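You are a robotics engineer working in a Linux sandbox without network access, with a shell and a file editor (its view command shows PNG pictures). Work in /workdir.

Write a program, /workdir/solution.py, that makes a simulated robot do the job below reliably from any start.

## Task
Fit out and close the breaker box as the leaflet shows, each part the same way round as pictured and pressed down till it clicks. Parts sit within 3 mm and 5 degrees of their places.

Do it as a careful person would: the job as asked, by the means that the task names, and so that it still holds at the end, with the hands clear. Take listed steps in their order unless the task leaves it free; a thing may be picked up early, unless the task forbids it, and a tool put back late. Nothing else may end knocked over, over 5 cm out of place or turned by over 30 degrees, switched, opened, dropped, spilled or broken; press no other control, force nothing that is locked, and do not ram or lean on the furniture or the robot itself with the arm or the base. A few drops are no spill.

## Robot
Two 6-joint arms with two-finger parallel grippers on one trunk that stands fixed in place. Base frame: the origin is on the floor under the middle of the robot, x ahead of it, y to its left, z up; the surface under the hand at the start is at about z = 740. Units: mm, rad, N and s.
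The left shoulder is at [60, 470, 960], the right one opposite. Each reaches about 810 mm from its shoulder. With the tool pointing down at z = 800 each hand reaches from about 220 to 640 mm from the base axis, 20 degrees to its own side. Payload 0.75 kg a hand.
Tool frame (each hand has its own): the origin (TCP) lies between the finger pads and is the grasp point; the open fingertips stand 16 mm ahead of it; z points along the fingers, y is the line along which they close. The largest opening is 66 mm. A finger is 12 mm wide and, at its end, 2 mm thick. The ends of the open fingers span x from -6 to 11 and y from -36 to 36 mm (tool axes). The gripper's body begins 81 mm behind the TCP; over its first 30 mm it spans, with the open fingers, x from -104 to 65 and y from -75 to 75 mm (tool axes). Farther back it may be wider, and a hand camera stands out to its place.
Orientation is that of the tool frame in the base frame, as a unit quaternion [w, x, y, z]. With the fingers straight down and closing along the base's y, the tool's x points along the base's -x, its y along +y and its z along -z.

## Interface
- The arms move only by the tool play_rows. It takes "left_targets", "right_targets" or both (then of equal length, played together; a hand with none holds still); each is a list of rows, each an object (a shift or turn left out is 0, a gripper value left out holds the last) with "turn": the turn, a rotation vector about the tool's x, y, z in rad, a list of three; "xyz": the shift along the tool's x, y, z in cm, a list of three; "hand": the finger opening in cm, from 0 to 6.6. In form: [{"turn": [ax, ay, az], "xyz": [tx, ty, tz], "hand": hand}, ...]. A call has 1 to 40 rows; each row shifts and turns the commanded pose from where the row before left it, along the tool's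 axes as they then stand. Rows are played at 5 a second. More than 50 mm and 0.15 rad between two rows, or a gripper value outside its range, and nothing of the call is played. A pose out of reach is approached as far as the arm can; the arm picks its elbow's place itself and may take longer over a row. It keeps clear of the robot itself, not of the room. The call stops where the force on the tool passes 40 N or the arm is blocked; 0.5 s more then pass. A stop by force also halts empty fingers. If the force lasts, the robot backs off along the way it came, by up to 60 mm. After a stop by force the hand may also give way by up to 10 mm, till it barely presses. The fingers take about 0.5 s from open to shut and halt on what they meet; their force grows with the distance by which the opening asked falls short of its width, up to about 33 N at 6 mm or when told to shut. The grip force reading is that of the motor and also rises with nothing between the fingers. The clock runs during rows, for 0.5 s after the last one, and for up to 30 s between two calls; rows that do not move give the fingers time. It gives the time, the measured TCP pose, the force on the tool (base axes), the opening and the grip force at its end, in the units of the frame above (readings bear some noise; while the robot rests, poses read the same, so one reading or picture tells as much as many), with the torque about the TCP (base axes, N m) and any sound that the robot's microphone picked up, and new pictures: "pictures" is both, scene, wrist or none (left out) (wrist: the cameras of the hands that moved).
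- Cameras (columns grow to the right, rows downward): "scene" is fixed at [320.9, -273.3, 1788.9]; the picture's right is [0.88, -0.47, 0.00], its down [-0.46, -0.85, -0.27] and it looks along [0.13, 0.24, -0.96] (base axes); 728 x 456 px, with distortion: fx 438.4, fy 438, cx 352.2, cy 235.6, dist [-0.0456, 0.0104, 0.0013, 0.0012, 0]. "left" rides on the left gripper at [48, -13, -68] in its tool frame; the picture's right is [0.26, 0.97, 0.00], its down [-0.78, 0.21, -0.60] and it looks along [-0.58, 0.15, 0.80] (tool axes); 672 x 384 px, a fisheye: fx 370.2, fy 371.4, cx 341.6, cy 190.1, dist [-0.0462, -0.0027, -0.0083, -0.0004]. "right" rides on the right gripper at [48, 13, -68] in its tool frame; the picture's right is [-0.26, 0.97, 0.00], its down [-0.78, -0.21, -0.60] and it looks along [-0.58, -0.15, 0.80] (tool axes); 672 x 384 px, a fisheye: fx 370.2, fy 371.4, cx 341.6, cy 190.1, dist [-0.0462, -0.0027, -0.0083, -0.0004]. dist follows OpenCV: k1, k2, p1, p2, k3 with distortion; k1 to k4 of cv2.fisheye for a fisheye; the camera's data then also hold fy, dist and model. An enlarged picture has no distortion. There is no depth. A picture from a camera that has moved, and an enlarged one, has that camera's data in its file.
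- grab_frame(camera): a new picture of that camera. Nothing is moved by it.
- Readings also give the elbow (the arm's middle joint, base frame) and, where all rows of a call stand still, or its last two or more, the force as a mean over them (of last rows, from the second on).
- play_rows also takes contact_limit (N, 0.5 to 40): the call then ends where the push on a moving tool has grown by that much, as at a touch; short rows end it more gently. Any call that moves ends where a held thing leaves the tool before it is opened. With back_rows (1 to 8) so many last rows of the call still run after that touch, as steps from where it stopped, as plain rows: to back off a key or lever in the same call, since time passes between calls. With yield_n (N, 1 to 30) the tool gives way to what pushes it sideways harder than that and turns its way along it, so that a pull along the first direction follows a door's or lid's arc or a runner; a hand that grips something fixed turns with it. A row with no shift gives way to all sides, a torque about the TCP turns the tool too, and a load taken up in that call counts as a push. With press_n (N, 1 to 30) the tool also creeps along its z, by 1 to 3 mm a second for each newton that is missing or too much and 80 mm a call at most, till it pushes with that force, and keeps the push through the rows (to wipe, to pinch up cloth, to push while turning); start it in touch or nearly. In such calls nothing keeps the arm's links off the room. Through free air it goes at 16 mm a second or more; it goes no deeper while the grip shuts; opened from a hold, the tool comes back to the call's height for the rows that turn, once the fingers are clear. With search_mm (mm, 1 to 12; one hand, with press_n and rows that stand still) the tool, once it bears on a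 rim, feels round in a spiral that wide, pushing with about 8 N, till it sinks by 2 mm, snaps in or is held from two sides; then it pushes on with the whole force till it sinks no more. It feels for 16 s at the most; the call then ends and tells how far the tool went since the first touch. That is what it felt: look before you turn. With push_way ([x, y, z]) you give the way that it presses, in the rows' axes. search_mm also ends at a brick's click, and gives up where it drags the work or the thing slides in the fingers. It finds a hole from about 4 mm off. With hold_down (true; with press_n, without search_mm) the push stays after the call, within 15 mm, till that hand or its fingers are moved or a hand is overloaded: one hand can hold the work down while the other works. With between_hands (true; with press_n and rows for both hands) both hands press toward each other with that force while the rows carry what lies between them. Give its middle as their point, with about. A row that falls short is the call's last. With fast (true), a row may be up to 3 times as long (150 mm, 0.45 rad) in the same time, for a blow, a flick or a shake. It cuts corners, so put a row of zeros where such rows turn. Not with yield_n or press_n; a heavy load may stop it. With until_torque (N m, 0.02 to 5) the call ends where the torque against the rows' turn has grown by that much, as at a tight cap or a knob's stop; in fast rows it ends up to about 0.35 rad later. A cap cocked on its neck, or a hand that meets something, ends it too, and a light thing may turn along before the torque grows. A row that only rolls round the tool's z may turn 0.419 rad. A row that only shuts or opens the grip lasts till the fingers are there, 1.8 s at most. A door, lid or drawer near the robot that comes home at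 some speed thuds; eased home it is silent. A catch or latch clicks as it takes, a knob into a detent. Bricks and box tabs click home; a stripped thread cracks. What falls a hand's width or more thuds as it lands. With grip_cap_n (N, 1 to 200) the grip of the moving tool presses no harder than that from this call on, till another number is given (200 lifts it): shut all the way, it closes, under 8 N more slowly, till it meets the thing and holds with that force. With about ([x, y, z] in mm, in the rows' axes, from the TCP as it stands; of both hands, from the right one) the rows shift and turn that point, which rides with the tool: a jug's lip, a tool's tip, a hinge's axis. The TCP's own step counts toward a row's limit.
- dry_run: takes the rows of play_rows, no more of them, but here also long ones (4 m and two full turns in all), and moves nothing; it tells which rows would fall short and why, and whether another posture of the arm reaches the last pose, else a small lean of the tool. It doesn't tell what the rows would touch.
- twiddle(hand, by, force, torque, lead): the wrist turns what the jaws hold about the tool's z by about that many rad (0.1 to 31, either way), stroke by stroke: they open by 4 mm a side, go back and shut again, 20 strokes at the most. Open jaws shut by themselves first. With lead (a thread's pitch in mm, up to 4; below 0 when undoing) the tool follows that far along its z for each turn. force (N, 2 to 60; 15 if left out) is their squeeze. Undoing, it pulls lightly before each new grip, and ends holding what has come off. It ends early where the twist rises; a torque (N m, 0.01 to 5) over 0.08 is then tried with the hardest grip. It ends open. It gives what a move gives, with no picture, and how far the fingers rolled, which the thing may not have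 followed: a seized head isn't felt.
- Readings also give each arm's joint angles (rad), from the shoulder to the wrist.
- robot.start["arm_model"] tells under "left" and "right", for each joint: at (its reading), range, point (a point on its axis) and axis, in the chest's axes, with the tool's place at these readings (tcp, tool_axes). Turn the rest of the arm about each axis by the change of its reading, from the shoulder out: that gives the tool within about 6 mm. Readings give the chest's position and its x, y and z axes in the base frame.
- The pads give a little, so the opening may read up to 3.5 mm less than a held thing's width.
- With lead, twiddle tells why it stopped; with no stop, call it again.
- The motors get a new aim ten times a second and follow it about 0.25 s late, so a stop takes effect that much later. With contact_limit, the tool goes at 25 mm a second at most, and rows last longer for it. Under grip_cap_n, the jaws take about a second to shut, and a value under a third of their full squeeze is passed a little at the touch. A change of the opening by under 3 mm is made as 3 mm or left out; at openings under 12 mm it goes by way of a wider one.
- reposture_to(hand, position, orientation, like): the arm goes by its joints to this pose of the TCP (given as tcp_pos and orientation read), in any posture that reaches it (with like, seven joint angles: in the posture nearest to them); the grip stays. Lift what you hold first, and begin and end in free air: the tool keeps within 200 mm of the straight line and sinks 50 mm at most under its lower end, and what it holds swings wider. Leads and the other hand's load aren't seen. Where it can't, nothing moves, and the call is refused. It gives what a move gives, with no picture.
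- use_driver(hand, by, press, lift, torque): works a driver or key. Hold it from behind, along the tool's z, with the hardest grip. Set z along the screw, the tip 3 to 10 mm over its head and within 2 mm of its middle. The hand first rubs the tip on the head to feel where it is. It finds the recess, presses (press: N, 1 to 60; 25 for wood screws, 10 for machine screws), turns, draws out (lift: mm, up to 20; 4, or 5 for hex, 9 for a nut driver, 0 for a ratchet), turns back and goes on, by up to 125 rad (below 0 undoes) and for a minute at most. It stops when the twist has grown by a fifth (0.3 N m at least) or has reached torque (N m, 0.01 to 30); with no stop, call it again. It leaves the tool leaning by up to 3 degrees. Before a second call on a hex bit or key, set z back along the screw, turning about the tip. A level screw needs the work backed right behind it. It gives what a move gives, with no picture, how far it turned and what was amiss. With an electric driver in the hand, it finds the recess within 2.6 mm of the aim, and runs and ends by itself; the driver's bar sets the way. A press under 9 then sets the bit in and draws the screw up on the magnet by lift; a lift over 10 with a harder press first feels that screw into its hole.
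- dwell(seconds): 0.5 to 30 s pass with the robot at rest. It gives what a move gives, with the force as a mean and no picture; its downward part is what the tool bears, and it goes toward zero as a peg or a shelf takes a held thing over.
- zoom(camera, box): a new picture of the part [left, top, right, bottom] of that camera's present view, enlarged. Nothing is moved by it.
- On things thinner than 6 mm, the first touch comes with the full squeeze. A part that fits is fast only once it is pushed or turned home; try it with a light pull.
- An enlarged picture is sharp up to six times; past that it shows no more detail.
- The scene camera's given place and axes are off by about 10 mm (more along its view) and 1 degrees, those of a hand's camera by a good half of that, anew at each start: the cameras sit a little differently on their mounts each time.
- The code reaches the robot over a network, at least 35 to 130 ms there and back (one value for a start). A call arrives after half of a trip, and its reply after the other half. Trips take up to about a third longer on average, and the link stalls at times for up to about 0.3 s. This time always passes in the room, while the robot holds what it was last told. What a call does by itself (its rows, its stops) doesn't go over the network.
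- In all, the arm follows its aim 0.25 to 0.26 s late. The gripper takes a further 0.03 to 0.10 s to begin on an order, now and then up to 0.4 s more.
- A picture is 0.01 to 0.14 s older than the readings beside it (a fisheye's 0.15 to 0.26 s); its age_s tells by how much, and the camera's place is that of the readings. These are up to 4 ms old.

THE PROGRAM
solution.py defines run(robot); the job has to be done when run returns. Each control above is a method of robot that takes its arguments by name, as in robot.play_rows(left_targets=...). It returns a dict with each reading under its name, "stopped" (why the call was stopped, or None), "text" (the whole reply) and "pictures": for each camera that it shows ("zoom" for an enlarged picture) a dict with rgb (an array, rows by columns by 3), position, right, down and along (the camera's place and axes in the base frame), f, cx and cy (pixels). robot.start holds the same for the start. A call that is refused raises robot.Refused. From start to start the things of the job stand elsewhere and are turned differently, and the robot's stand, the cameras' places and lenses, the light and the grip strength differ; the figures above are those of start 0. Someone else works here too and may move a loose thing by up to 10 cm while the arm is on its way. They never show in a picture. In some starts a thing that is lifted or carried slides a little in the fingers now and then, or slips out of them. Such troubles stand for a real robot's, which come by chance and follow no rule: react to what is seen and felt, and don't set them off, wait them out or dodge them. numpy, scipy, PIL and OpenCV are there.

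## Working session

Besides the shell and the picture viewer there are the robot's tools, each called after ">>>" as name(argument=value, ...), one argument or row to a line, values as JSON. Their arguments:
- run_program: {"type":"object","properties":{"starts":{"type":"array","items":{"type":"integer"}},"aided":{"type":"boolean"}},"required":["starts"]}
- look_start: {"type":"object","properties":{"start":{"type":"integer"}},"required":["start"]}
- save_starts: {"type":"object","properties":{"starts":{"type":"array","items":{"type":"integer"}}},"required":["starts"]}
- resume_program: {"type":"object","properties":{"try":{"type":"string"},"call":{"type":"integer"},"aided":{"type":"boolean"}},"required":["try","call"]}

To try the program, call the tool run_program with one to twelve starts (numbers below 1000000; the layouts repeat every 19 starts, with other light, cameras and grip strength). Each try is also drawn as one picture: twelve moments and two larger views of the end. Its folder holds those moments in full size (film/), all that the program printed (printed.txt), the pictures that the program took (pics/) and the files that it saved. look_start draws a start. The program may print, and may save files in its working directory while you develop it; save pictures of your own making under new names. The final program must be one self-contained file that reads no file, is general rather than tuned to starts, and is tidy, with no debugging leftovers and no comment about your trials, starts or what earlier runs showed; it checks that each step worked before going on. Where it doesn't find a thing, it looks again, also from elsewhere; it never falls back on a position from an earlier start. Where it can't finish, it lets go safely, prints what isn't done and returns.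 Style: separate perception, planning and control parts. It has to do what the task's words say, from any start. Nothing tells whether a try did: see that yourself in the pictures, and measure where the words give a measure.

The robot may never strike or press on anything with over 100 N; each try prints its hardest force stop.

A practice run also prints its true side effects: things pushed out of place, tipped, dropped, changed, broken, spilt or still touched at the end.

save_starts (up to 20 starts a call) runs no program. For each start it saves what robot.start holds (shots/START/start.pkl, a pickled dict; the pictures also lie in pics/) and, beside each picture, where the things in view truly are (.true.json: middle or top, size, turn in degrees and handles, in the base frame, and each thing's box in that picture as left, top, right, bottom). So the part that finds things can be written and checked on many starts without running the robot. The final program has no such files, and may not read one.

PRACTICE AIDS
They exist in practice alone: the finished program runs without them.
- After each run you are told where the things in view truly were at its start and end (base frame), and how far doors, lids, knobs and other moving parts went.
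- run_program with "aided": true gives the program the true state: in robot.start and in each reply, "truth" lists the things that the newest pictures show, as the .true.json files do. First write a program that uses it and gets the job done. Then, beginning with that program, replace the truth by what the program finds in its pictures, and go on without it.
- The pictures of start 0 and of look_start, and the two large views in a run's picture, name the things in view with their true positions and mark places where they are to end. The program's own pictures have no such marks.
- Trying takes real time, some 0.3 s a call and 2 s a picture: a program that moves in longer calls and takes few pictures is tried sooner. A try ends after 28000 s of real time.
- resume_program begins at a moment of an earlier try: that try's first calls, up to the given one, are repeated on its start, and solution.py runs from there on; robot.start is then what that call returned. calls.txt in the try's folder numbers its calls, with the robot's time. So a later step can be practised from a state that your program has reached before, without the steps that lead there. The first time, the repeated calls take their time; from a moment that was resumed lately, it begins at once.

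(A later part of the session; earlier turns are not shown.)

View /workdir/tmp/m.png

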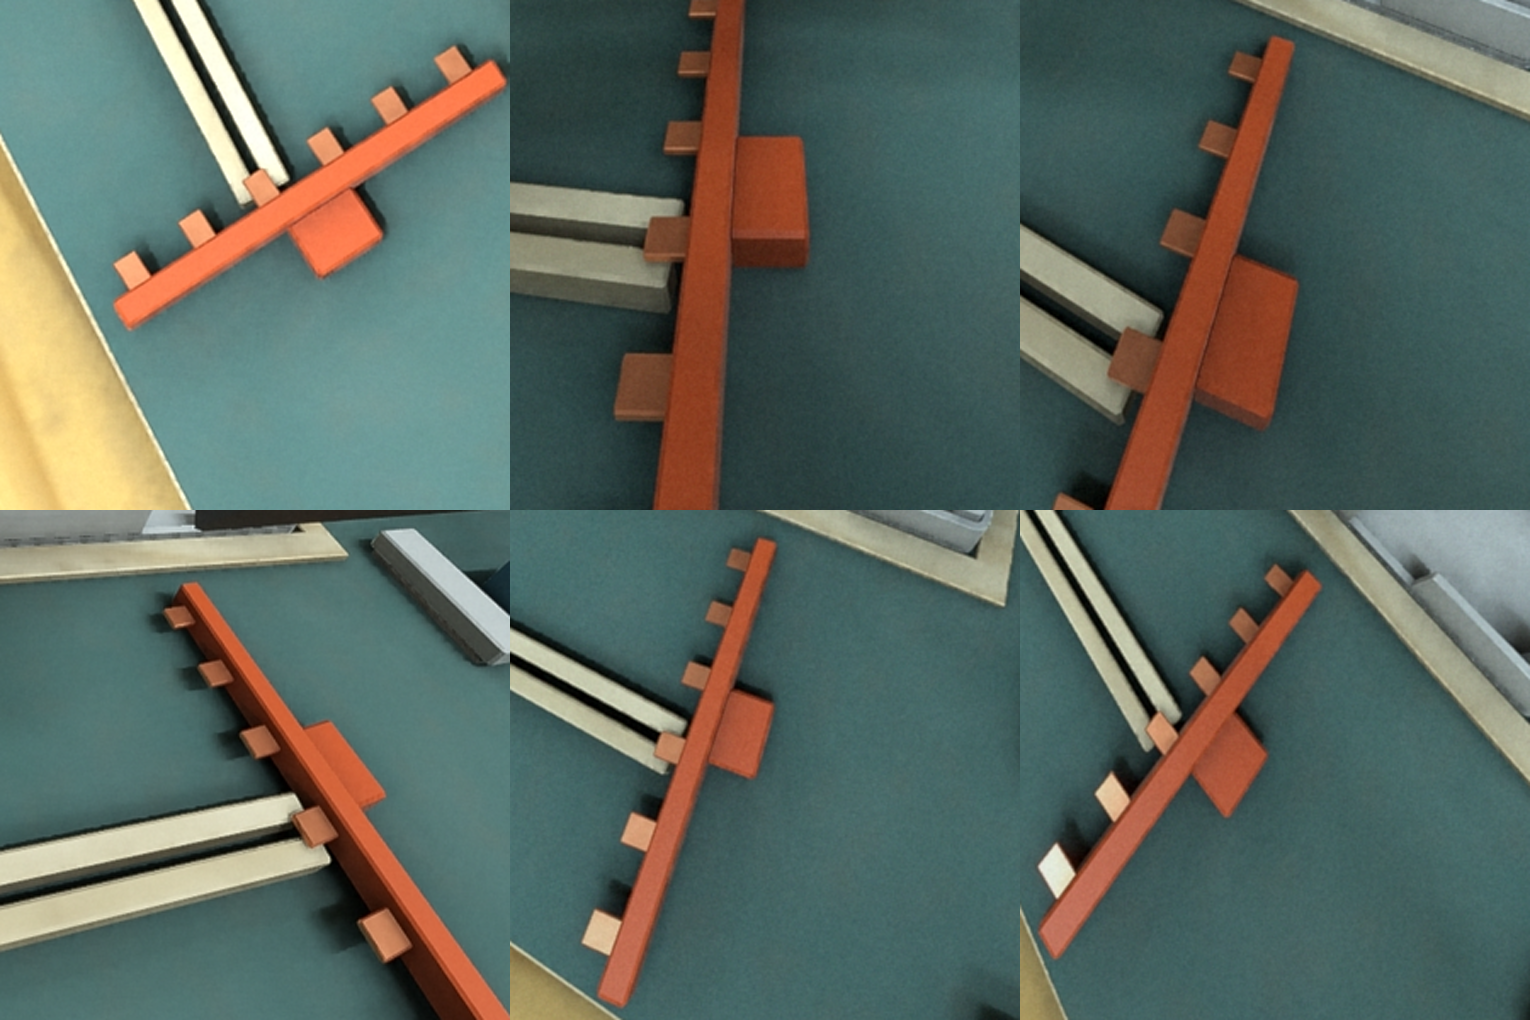

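```bash
cd /workdir && ls && cat mk.sh && wc -l src/* && cat src/a_geometry.py src/b_models.py
```

```text
ba.py
ba2.py
base0.py
fitfric.py
lib.py
mk.sh
mont.py
pics
runs
shots
solution.py
src
start0
t1.py
tmp
util.py
#!/bin/sh
cat src/[a-y]_*.py > lib.py
   93 src/a_geometry.py
  113 src/b_models.py
   60 src/c_kinematics.py
  229 src/d_vision.py
  495 total
"""Fits out and closes the breaker box.

Sections: geometry, models, kinematics, perception, planning, control, the job.
Lengths are in mm.  Unless said otherwise, poses are 4x4 matrices in the board's frame:
origin in the middle of its top, x away from the robot, y to the left, z up.
"""
import itertools

import cv2
import numpy as np
from scipy.linalg import block_diag
from scipy.spatial import ConvexHull
from scipy.spatial.transform import Rotation

# ======================================================================================
# Geometry
# ======================================================================================

DEG = np.pi / 180
X, Y, Z = np.eye(3)


def unit(v):
    v = np.asarray(v, float)
    return v / (np.linalg.norm(v, axis=-1, keepdims=True) + 1e-12)


def skew(v):
    return np.array([[0, -v[2], v[1]], [v[2], 0, -v[0]], [-v[1], v[0], 0]], float)


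def rot(vector):
    """Rotation matrix of a rotation vector."""
    return cv2.Rodrigues(np.asarray(vector, float))[0]


def rotvec(matrix):
    return Rotation.from_matrix(matrix[:3, :3]).as_rotvec()


def pose(position=(0, 0, 0), rotation=None):
    result = np.eye(4)
    result[:3, 3] = position
    if rotation is not None:
        result[:3, :3] = rotation
    return result


def inv(a):
    return pose(-a[:3, :3].T @ a[:3, 3], a[:3, :3].T)


def apply(a, points):
    return np.asarray(points, float) @ a[:3, :3].T + a[:3, 3]


def shifted(a, offset):
    return pose(a[:3, 3] + offset, a[:3, :3])


def nudged(a, step):
    """The pose moved by (shift, rotation vector), both in its own axes."""
    return a @ pose(step[:3], rot(step[3:]))


def difference(a, b):
    """The step for which nudged(a, step) is b."""
    d = inv(a) @ b
    return np.concatenate([d[:3, 3], rotvec(d)])


def apart(a, b):
    """Distance and angle between two poses."""
    d = difference(a, b)
    return np.linalg.norm(d[:3]), np.linalg.norm(d[3:])


def between(a, b, share):
    return nudged(a, difference(a, b) * share)


def adjoint(a):
    """Carries a small step given in the frame a into the frame in which a is given."""
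    result = np.zeros((6, 6))
    result[:3, :3] = result[3:, 3:] = a[:3, :3]
    result[:3, 3:] = skew(a[:3, 3]) @ a[:3, :3]
    return result


def spread(shift, turn):
    """Covariance of a step from its standard deviations (mm, degrees; one or three each)."""
    return np.diag(np.concatenate([np.ones(3) * shift, np.ones(3) * turn * DEG]) ** 2)


# ======================================================================================
# Models
# ======================================================================================

MAT, WOOD, PINE, WHITE, DARK, BLUE, CYAN, GREEN, ORANGE, RED, YELLOW, BRASS, OTHER = range(13)


class Solid:
    """A convex piece of one material."""

    def __init__(self, vertices, material, traced=True):
        self.vertices = np.array(vertices, float)
        self.material = material
        hull = ConvexHull(self.vertices)
        self.planes, face = np.unique(hull.equations.round(5), axis=0, return_inverse=True)
        face = face.ravel()
        edges = [sorted(set(hull.simplices[i]) & set(hull.simplices[j])) + [face[i], face[j]]
                 for i, others in enumerate(hull.neighbors) for j in others
                 if traced and face[i] < face[j]]
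        self.edges = np.array([e for e in edges if np.linalg.norm(
            self.vertices[e[0]] - self.vertices[e[1]]) > 3], int).reshape(-1, 4)


def box(x, y, z, material, bevel=0.0, corner=0.0, traced=True):
    """A block; a range is (from, to) or a half width.  Edges may be bevelled, corners round."""
    ranges = np.sort([(-r, r) if np.isscalar(r) else r for r in (x, y, z)], axis=1)
    middle, half = ranges.mean(1), np.ptp(ranges, axis=1) / 2
    if corner:
        cuts = [corner * np.array([1 - np.cos(a), 1 - np.sin(a), 0])
                for a in np.linspace(0, np.pi / 2, 4)]
    else:
        cuts = bevel * (1 - np.eye(3)) if bevel else [np.zeros(3)]
    return Solid([middle + np.array(s) * (half - cut)
                  for s in itertools.product((-1, 1), repeat=3) for cut in cuts], material, traced)


def frame_of(x, y, inner, outer, z, material):
    """Four walls round (x, y), given the half sizes of the hole and of the outside."""
    return [wall for s in (-1, 1) for wall in (
        box((x + s * inner[0], x + s * outer[0]), (y - outer[1], y + outer[1]), z, material),
        box((x - inner[0], x + inner[0]), (y + s * inner[1], y + s * outer[1]), z, material))]


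def board_solids():
    solids = [box(159, 409, (-1, 0), MAT, corner=6), box(160, 410, (-8, -1), PINE, corner=6),
              box((-195, 500), 800, (-30, -8), WOOD, traced=False)]
    solids += frame_of(55, 0, (79, 121), (91, 133), (0, 6), PINE)
    stands = [(-65, 180 + 50 * i, 10) for i in range(5)] + [(75, 215, 19), (75, 345, 19)]
    for s in (-1, 1):
        solids += [box((x - 30, x + 30), (y + s * gap, y + s * (gap + 4)), (0, 8), PINE)
                   for x, y, gap in stands]
        solids.append(box((-111 + s * 1.5, -111 + s * 5.5), 50, (0, 8), PINE))
    return solids


def base_solids():
    solids = [box(78, 120, (0, 3), WHITE, corner=5), box((75, 78), 116, (3, 24), WHITE),
              box((-78, -75), 116, (3, 6), WHITE), box((-78, -75), 46.5, (6, 24), WHITE),
              box(21, (99.3, 107.3), (3, 38), YELLOW, bevel=0.8),
              box(13.5, (-108, 99.3), (3, 4), WHITE)]
    for s in (-1, 1):
        solids += [box(74, (s * 117, s * 120), (3, 24), WHITE),
                   box((-78, -75), (s * 73.5, s * 116), (6, 24), WHITE),
                   box((s * 12.5, s * 17.5), (-108, 99.3), (10, 11), WHITE),
                   box((s * 12.5, s * 13.5), (-108, 99.3), (4, 10), WHITE)]
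        solids += [Solid([(t * 70 + a * w, s * 112 + b * w, z) for a in (-1, 1) for b in (-1, 1)
                          for w, z in ((4.5, 3), (4.5, 27), (1.5, 33))], WHITE) for t in (-1, 1)]
        solids += frame_of(58, s * 48, (6.5, 26.5), (9.5, 29.5), (3, 11), BLUE if s > 0 else GREEN)
    return solids


def module_solids(width, colour):
    w = width / 2 - 0.1
    return [box(41, w, (6.5, 39), WHITE), box(22.5, w, (39, 64), WHITE),
            box((-41, -18), w, (0, 6.5), WHITE), box((18, 41), w, (0, 6.5), WHITE),
            box((-17, -7), w - 2.4, (64, 71), colour, bevel=1)]


def bar_solids(colour):
    return [box(6, 26, (0, 22), colour, bevel=0.8), box(4, 24, (22, 30), BRASS)]


def entry_solids():
    return [box((2, 7), 17, (0, 18), DARK, bevel=1), box((-7, -2), 17, (0, 18), DARK, bevel=1),
            box(2, 13, (0, 18), DARK)]


def busbar_solids():
    return ([box((-4.5, 6.5), 53, (9, 15), ORANGE, bevel=0.6), box((-6.5, 2.5), 9, (15, 29), ORANGE, bevel=0.8)]
            + [box((0, 2), (y - 2, y + 2), (0, 9), ORANGE) for y in range(-45, 46, 18)])


def cover_solids():
    solids = frame_of(0, 0, (23, 99.5), (72, 114), (42, 45), WHITE)
    for s in (-1, 1):
        solids += [box((s * 72, s * 78), 115, (42, 45), WHITE), box(73, (s * 114, s * 120), (42, 45), WHITE),
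                   box((s * 75, s * 78), 115, (0, 42), WHITE), box(73, (s * 117, s * 120), (0, 42), WHITE),
                   box((s * 57.5, s * 65.5), 35, (45, 60), WHITE, bevel=1)]
        solids += [box((t * 68, t * 78), (s * 110, s * 120), (0, 45), WHITE, corner=4.9) for t in (-1, 1)]
    return solids + [box((-40, -26), 99, (45, 45.1), YELLOW)]


def plate_solids():
    return [box(25, 8.8, (4, 12), WHITE, bevel=1), box(22.5, 8, (0, 4), WHITE)]


def finger_solids(side):
    """A finger with the inner edge of its tip at y = 0."""
    sections = ((16, 5, 0, 2), (-38, 27, 5, 26), (-81, 22, 6, 30))
    return [Solid([(s * half, side * y, z) for z, half, inner, outer in sections
                   for s in (-1, 1) for y in (inner, outer)], DARK, traced=False)]
```

```bash
cd /workdir && cat src/c_kinematics.py src/d_vision.py
```

```text
# ======================================================================================
# Kinematics
# ======================================================================================

class Chain:
    """The nominal arm in the robot's base frame: waist, shoulder, elbow and a spherical wrist."""

    USED = [0, 1, 3, 4, 5, 6]

    def __init__(self, model, chest):
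        at = np.array(model['at'])[self.USED]
        self.limits = np.array(model['range'])[self.USED]
        points = apply(chest, np.array(model['point'])[self.USED])
        axes = np.array(model['axis'])[self.USED] @ chest[:3, :3].T
        tcp = apply(chest, model['tcp'])
        self.shoulder = points[1]
        upper, fore = points[2] - points[1], points[4] - points[2]
        self.upper, self.fore = np.linalg.norm(upper), np.linalg.norm(fore)
        self.hand = np.linalg.norm(tcp - points[4])
        self.sign = np.sign(axes[0][2])
        ahead = np.array([np.cos(at[0]), self.sign * np.sin(at[0]), 0])
        self.crank = np.arctan2(upper @ ahead, upper[2]) - at[1]

    def frames(self, q):
        """Tool pose, and a point on and the direction of each joint's axis."""
        waist = rot(Z * self.sign * q[0])
        side = waist[:, 1]
        elbow = self.shoulder + self.upper * (waist @ rot(Y * (q[1] + self.crank)))[:, 2]
        fore = waist @ rot(Y * (q[1] + q[2])) @ rot(Z * self.sign * q[3])
        wrist = elbow + self.fore * fore[:, 2]
        tool = fore @ rot(Y * q[4]) @ rot(Z * self.sign * q[5])
        points = np.array([self.shoulder, self.shoulder, elbow, wrist, wrist, wrist])
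        axes = np.array([self.sign * Z, side, side, self.sign * fore[:, 2], fore[:, 1],
                         self.sign * tool[:, 2]])
        return pose(wrist + self.hand * tool[:, 2], tool), points, axes

    def forward(self, q):
        return self.frames(q)[0]

    def solve(self, tools):
        """Joint angles (elbow up, wrist bent down) and wrist distances for an array of poses."""
        turn = tools[..., :3, :3]
        wrist = tools[..., :3, 3] - self.hand * turn[..., 2] - self.shoulder
        reach = np.linalg.norm(wrist, axis=-1)
        bearing = np.arctan2(wrist[..., 1], wrist[..., 0])
        bend = np.arccos(np.clip((reach ** 2 - self.upper ** 2 - self.fore ** 2)
                                 / (2 * self.upper * self.fore), -1, 1))
        lean = (np.arccos(wrist[..., 2] / reach)
                - np.arctan2(self.fore * np.sin(bend), self.upper + self.fore * np.cos(bend)))
        c, s, cp, sp = np.cos(bearing), np.sin(bearing), np.cos(lean + bend), np.sin(lean + bend)
        fore = np.stack([np.stack([c * cp, s * cp, -sp], -1), np.stack([-s, c, 0 * c], -1),
                         np.stack([c * sp, s * sp, cp], -1)], -2)
        rest = fore @ turn
        q = np.stack([self.sign * bearing, lean - self.crank, bend + self.crank,
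                      self.sign * np.arctan2(rest[..., 1, 2], rest[..., 0, 2]),
                      np.arccos(np.clip(rest[..., 2, 2], -1, 1)),
                      self.sign * np.arctan2(rest[..., 2, 1], -rest[..., 2, 0])], -1)
        return q, reach


# ======================================================================================
# Perception: fitting models to pictures
# ======================================================================================

class Frame:
    """A pose relative to a parent frame (None: the board), with the solids that it carries."""

    def __init__(self, local, parent=None, solids=()):
        self.local, self.parent, self.solids = local, parent, list(solids)

    @property
    def world(self):
        return self.local if self.parent is None else self.parent.world @ self.local

    def chain(self):
        return [self] + (self.parent.chain() if self.parent else [])

    def attach(self, parent):
        self.local = self.world if parent is None else inv(parent.world) @ self.world
        self.parent = parent


def camera_pose(picture):
    axes = np.stack([picture['right'], picture['down'], picture['along']], axis=1)
    return pose(picture['position'], Rotation.from_matrix(axes).as_matrix())


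def sample(image, pixels):
    flat = pixels.reshape(len(pixels), -1, 2).astype(np.float32)
    values = cv2.remap(image, flat, None, cv2.INTER_LINEAR, borderMode=cv2.BORDER_REPLICATE)
    return values.reshape(pixels.shape[:-1] + image.shape[2:])


class Outline:
    """Points on the visible edges of some bodies in one view."""

    def __init__(self, view, bodies, **columns):
        self.view, self.bodies, self.columns = view, bodies, columns
        self.__dict__.update(columns)

    def __len__(self):
        return len(self.owner)

    def only(self, keep):
        return Outline(self.view, self.bodies, **{k: v[keep] for k, v in self.columns.items()})

    def in_camera(self):
        to_camera = inv(self.view.camera.world)
        poses = np.array([to_camera @ b.world for b in self.bodies])[self.owner]
        return np.einsum('nij,nj->ni', poses[:, :3, :3], self.point) + poses[:, :3, 3]

    def sway(self, frame):
        """For each point 1, -1 or 0: it moves in the picture with, against or not with the frame."""
        carried = np.array([frame in b.chain() for b in self.bodies], int)
        return carried[self.owner] - (frame in self.view.camera.chain())

    def jacobian(self, frames):
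        """Motion of the points across their edges (pixels) for steps of the frames."""
        p = self.in_camera()
        slope = np.c_[self.normal, -(self.normal * p[:, :2]).sum(1) / p[:, 2]] * (self.view.f / p[:, 2:])
        blocks = []
        for frame in frames:
            to_frame = inv(frame.world) @ self.view.camera.world
            s = slope @ to_frame[:3, :3].T
            blocks.append(np.c_[s, np.cross(apply(to_frame, p), s)] * self.sway(frame)[:, None])
        return np.hstack(blocks)


class View:
    """An undistorted picture and the frame of the camera that took it."""

    def __init__(self, picture, camera):
        self.camera, self.rgb = camera, picture['rgb']
        self.f, self.centre = picture['f'], np.array([picture['cx'], picture['cy']])
        self.size = np.array(self.rgb.shape[1::-1])
        log = np.log(cv2.GaussianBlur(self.rgb.astype(np.float32), (0, 0), 0.8) + 20)
        self.gradient = [cv2.Sobel(log, -1, dx, 1 - dx, scale=1 / 8) for dx in (1, 0)]

    def pixels(self, in_camera):
        return self.centre + self.f * in_camera[..., :2] / np.maximum(in_camera[..., 2:], 1)

    def project(self, points):
        return self.pixels(apply(inv(self.camera.world), points))

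    def rays(self, pixels):
        return np.concatenate([(pixels - self.centre) / self.f, np.ones_like(pixels[..., :1])], -1)

    def on_plane(self, pixels, height):
        camera = self.camera.world
        rays = self.rays(np.asarray(pixels, float)) @ camera[:3, :3].T
        return camera[:3, 3] + rays * (height - camera[2, 3]) / rays[..., 2:]

    def shows(self, pixels, margin=0):
        return ((pixels >= margin) & (pixels <= self.size - 1 - margin)).all(-1)

    def placed(self, bodies):
        """The solids that reach into the picture, in the camera's frame."""
        to_camera, result = inv(self.camera.world), []
        for index, body in enumerate(bodies):
            a = to_camera @ body.world
            for solid in body.solids:
                vertices = apply(a, solid.vertices)
                pixels = self.pixels(vertices)
                low, high = pixels.min(0), pixels.max(0)
                if vertices[:, 2].max() > 5 and (high > 0).all() and (low < self.size).all():
                    normals = solid.planes[:, :3] @ a[:3, :3].T
                    result.append((index, solid, vertices, normals,
                                   solid.planes[:, 3] - normals @ a[:3, 3], low, high))
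        return result

    def cast(self, placed, pixels):
        """For each pixel: the nearest solid's index (-1: none), its depth and its normal."""
        rays, u, v = self.rays(pixels), pixels[:, 0], pixels[:, 1]
        hit, depth, facing = np.full(len(u), -1), np.full(len(u), 1e5), np.zeros((len(u), 3))
        for k, (_, _, _, normals, heights, low, high) in enumerate(placed):
            near = np.flatnonzero((u >= low[0]) & (u <= high[0]) & (v >= low[1]) & (v <= high[1]))
            if not len(near):
                continue
            slope = rays[near] @ normals.T
            t = -heights / np.where(slope == 0, 1e-12, slope)
            entering = np.where(slope < 0, t, -1e9)
            first, last = entering.max(1), np.where(slope < 0, 1e9, t).min(1)
            good = (first < last) & (first > 0) & (first < depth[near])
            near = near[good]
            hit[near], depth[near], facing[near] = k, first[good], normals[entering[good].argmax(1)]
        return hit, depth, facing

    def outline(self, bodies, traced, spacing=6):
        """Points along those edges of the traced bodies that show between unlike surfaces."""
        placed = self.placed(bodies)
        ends, local, source = [np.zeros((0, 2, 3))], [np.zeros((0, 2, 3))], [np.zeros(0, int)]
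        for k, (index, solid, vertices, _, heights, _, _) in enumerate(placed):
            if bodies[index] in traced:
                edges = solid.edges[(heights[solid.edges[:, 2:]] > 0).any(1), :2]
                ends.append(vertices[edges])
                local.append(solid.vertices[edges])
                source.append(np.full(len(edges), k))
        ends, local, source = map(np.concatenate, (ends, local, source))
        along = ends[:, 1] - ends[:, 0]
        middle = ends.mean(1)
        extent = np.linalg.norm(np.cross(along, middle), axis=1) / (middle ** 2).sum(1) * self.f
        counts = np.minimum(np.round(extent / spacing), 150).astype(int)
        edge = np.repeat(np.arange(len(ends)), counts)
        share = ((np.arange(len(edge)) - (np.cumsum(counts) - counts)[edge] + 0.5) / counts[edge])[:, None]
        points = ends[edge, 0] + share * along[edge]
        keep = (points[:, 2] > 20) & self.shows(self.pixels(points), 4)
        edge, share, points = edge[keep], share[keep], points[keep]
        pixels = self.pixels(points)
        normal = unit(np.cross(points, along[edge])[:, :2])
        hit, depth, facing = (a.reshape(2, len(edge), *a.shape[1:]) for a in self.cast(
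            placed, np.concatenate([pixels - 0.7 * normal, pixels + 0.7 * normal])))
        slack = 0.5 + 4 * points[:, 2] / self.f
        visible = (abs(depth.min(0) - points[:, 2]) < slack) & (hit == source[edge]).any(0)
        materials = np.array([p[1].material for p in placed] + [OTHER])[hit]
        unlike = ((materials[0] != materials[1]) | ((facing[0] * facing[1]).sum(1) < 0.6)
                  | (np.ptp(depth, axis=0) > 2 * slack + 1))
        owner = np.array([p[0] for p in placed] + [0], int)[source[edge]]
        return Outline(self, bodies, owner=owner, edge=edge, normal=normal, sides=materials.T,
                       solid=np.array([p[1] for p in placed] + [None])[source[edge]],
                       point=local[edge, 0] * (1 - share) + local[edge, 1] * share).only(visible & unlike)

    def strength(self, outline, pixels):
        """How much the picture looks like the outline's edges (0 to 1) at pixels (point, trial)."""
        gu, gv = (sample(g, pixels) for g in self.gradient)
        nu, nv = (outline.normal[:, i, None, None] for i in (0, 1))
        across, along = gu * nu + gv * nv, gu * nv - gv * nu
        return np.sqrt(np.maximum((across ** 2).sum(-1) - 3 * (along ** 2).sum(-1), 0))

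    def match(self, outline, reach):
        """Offset (pixels) from each point to the likeliest edge across it, and a weight."""
        offsets = np.arange(-reach - 1, reach + 1.1, 0.5 if reach < 5 else 1.0)
        pixels = self.pixels(outline.in_camera())[:, None] + offsets[:, None] * outline.normal[:, None]
        raw = self.strength(outline, pixels)
        raw = raw / (raw + 0.08)
        score, count = raw.copy(), np.ones((len(raw), 1))
        for lag in (1, 2):
            same = (outline.edge[lag:] == outline.edge[:-lag])[:, None]
            score[lag:] += same * raw[:-lag]
            score[:-lag] += same * raw[lag:]
            count[lag:] += same
            count[:-lag] += same
        score /= count
        left, mid, right = score[:, :-2], score[:, 1:-1], score[:, 2:]
        peaks = mid * (mid >= left) * (mid > right)
        best = (peaks * np.exp(-0.7 * (offsets[1:-1] / reach) ** 2)).argmax(1)
        a, b, c, weight = (s[np.arange(len(best)), best] for s in (left, mid, right, peaks))
        fine = np.clip(0.5 * (a - c) / np.minimum(a - 2 * b + c, -1e-6), -0.5, 0.5)
        return offsets[best + 1] + fine * (offsets[1] - offsets[0]), weight


def refine(views, bodies, traced, priors, reaches=(8, 5, 3, 2), spacing=6):
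    """Moves the frames in priors {frame: (mean, covariance)} till the edges fit the views.

    Returns the information matrix that the pictures give about these frames.
    """
    frames = list(priors)
    stiffness = block_diag(*[np.linalg.inv(priors[f][1]) for f in frames])
    information = np.zeros_like(stiffness)
    for stage, reach in enumerate(reaches):
        if stage % 2 == 0:
            outlines = [o for o in (v.outline(bodies, traced, spacing) for v in views) if len(o)]
        if not outlines:
            break
        jacobian = np.vstack([o.jacobian(frames) for o in outlines])
        offset, weight = np.hstack([o.view.match(o, reach) for o in outlines])
        weight = weight * np.hstack([np.bincount(o.edge)[o.edge] ** -0.4 for o in outlines])
        pull = np.hstack([difference(f.local, priors[f][0]) for f in frames])
        step = np.zeros(len(pull))
        for width in reach * np.array([1, 0.6, 0.4, 0.3]):
            w = weight / (1 + ((offset - jacobian @ step) / width) ** 2) ** 2 / max(width, 0.8) ** 2
            information = jacobian.T @ (w[:, None] * jacobian)
            step = np.linalg.solve(information + stiffness, jacobian.T @ (w * offset) + stiffness @ pull)
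        for frame, part in zip(frames, step.reshape(-1, 6)):
            frame.local = nudged(frame.local, part)
    return information


def agreement(views, bodies, traced, spacing=6):
    """Mean edge strength along the traced bodies' outlines, and the number of points on them."""
    scores = [np.zeros(0)]
    for view in views:
        outline = view.outline(bodies, traced, spacing)
        if len(outline):
            offset, weight = view.match(outline, 2)
            scores.append(weight * np.exp(-(offset / 1.5) ** 2))
    scores = np.concatenate(scores)
    return scores.sum() / (len(scores) + 3), len(scores)
```

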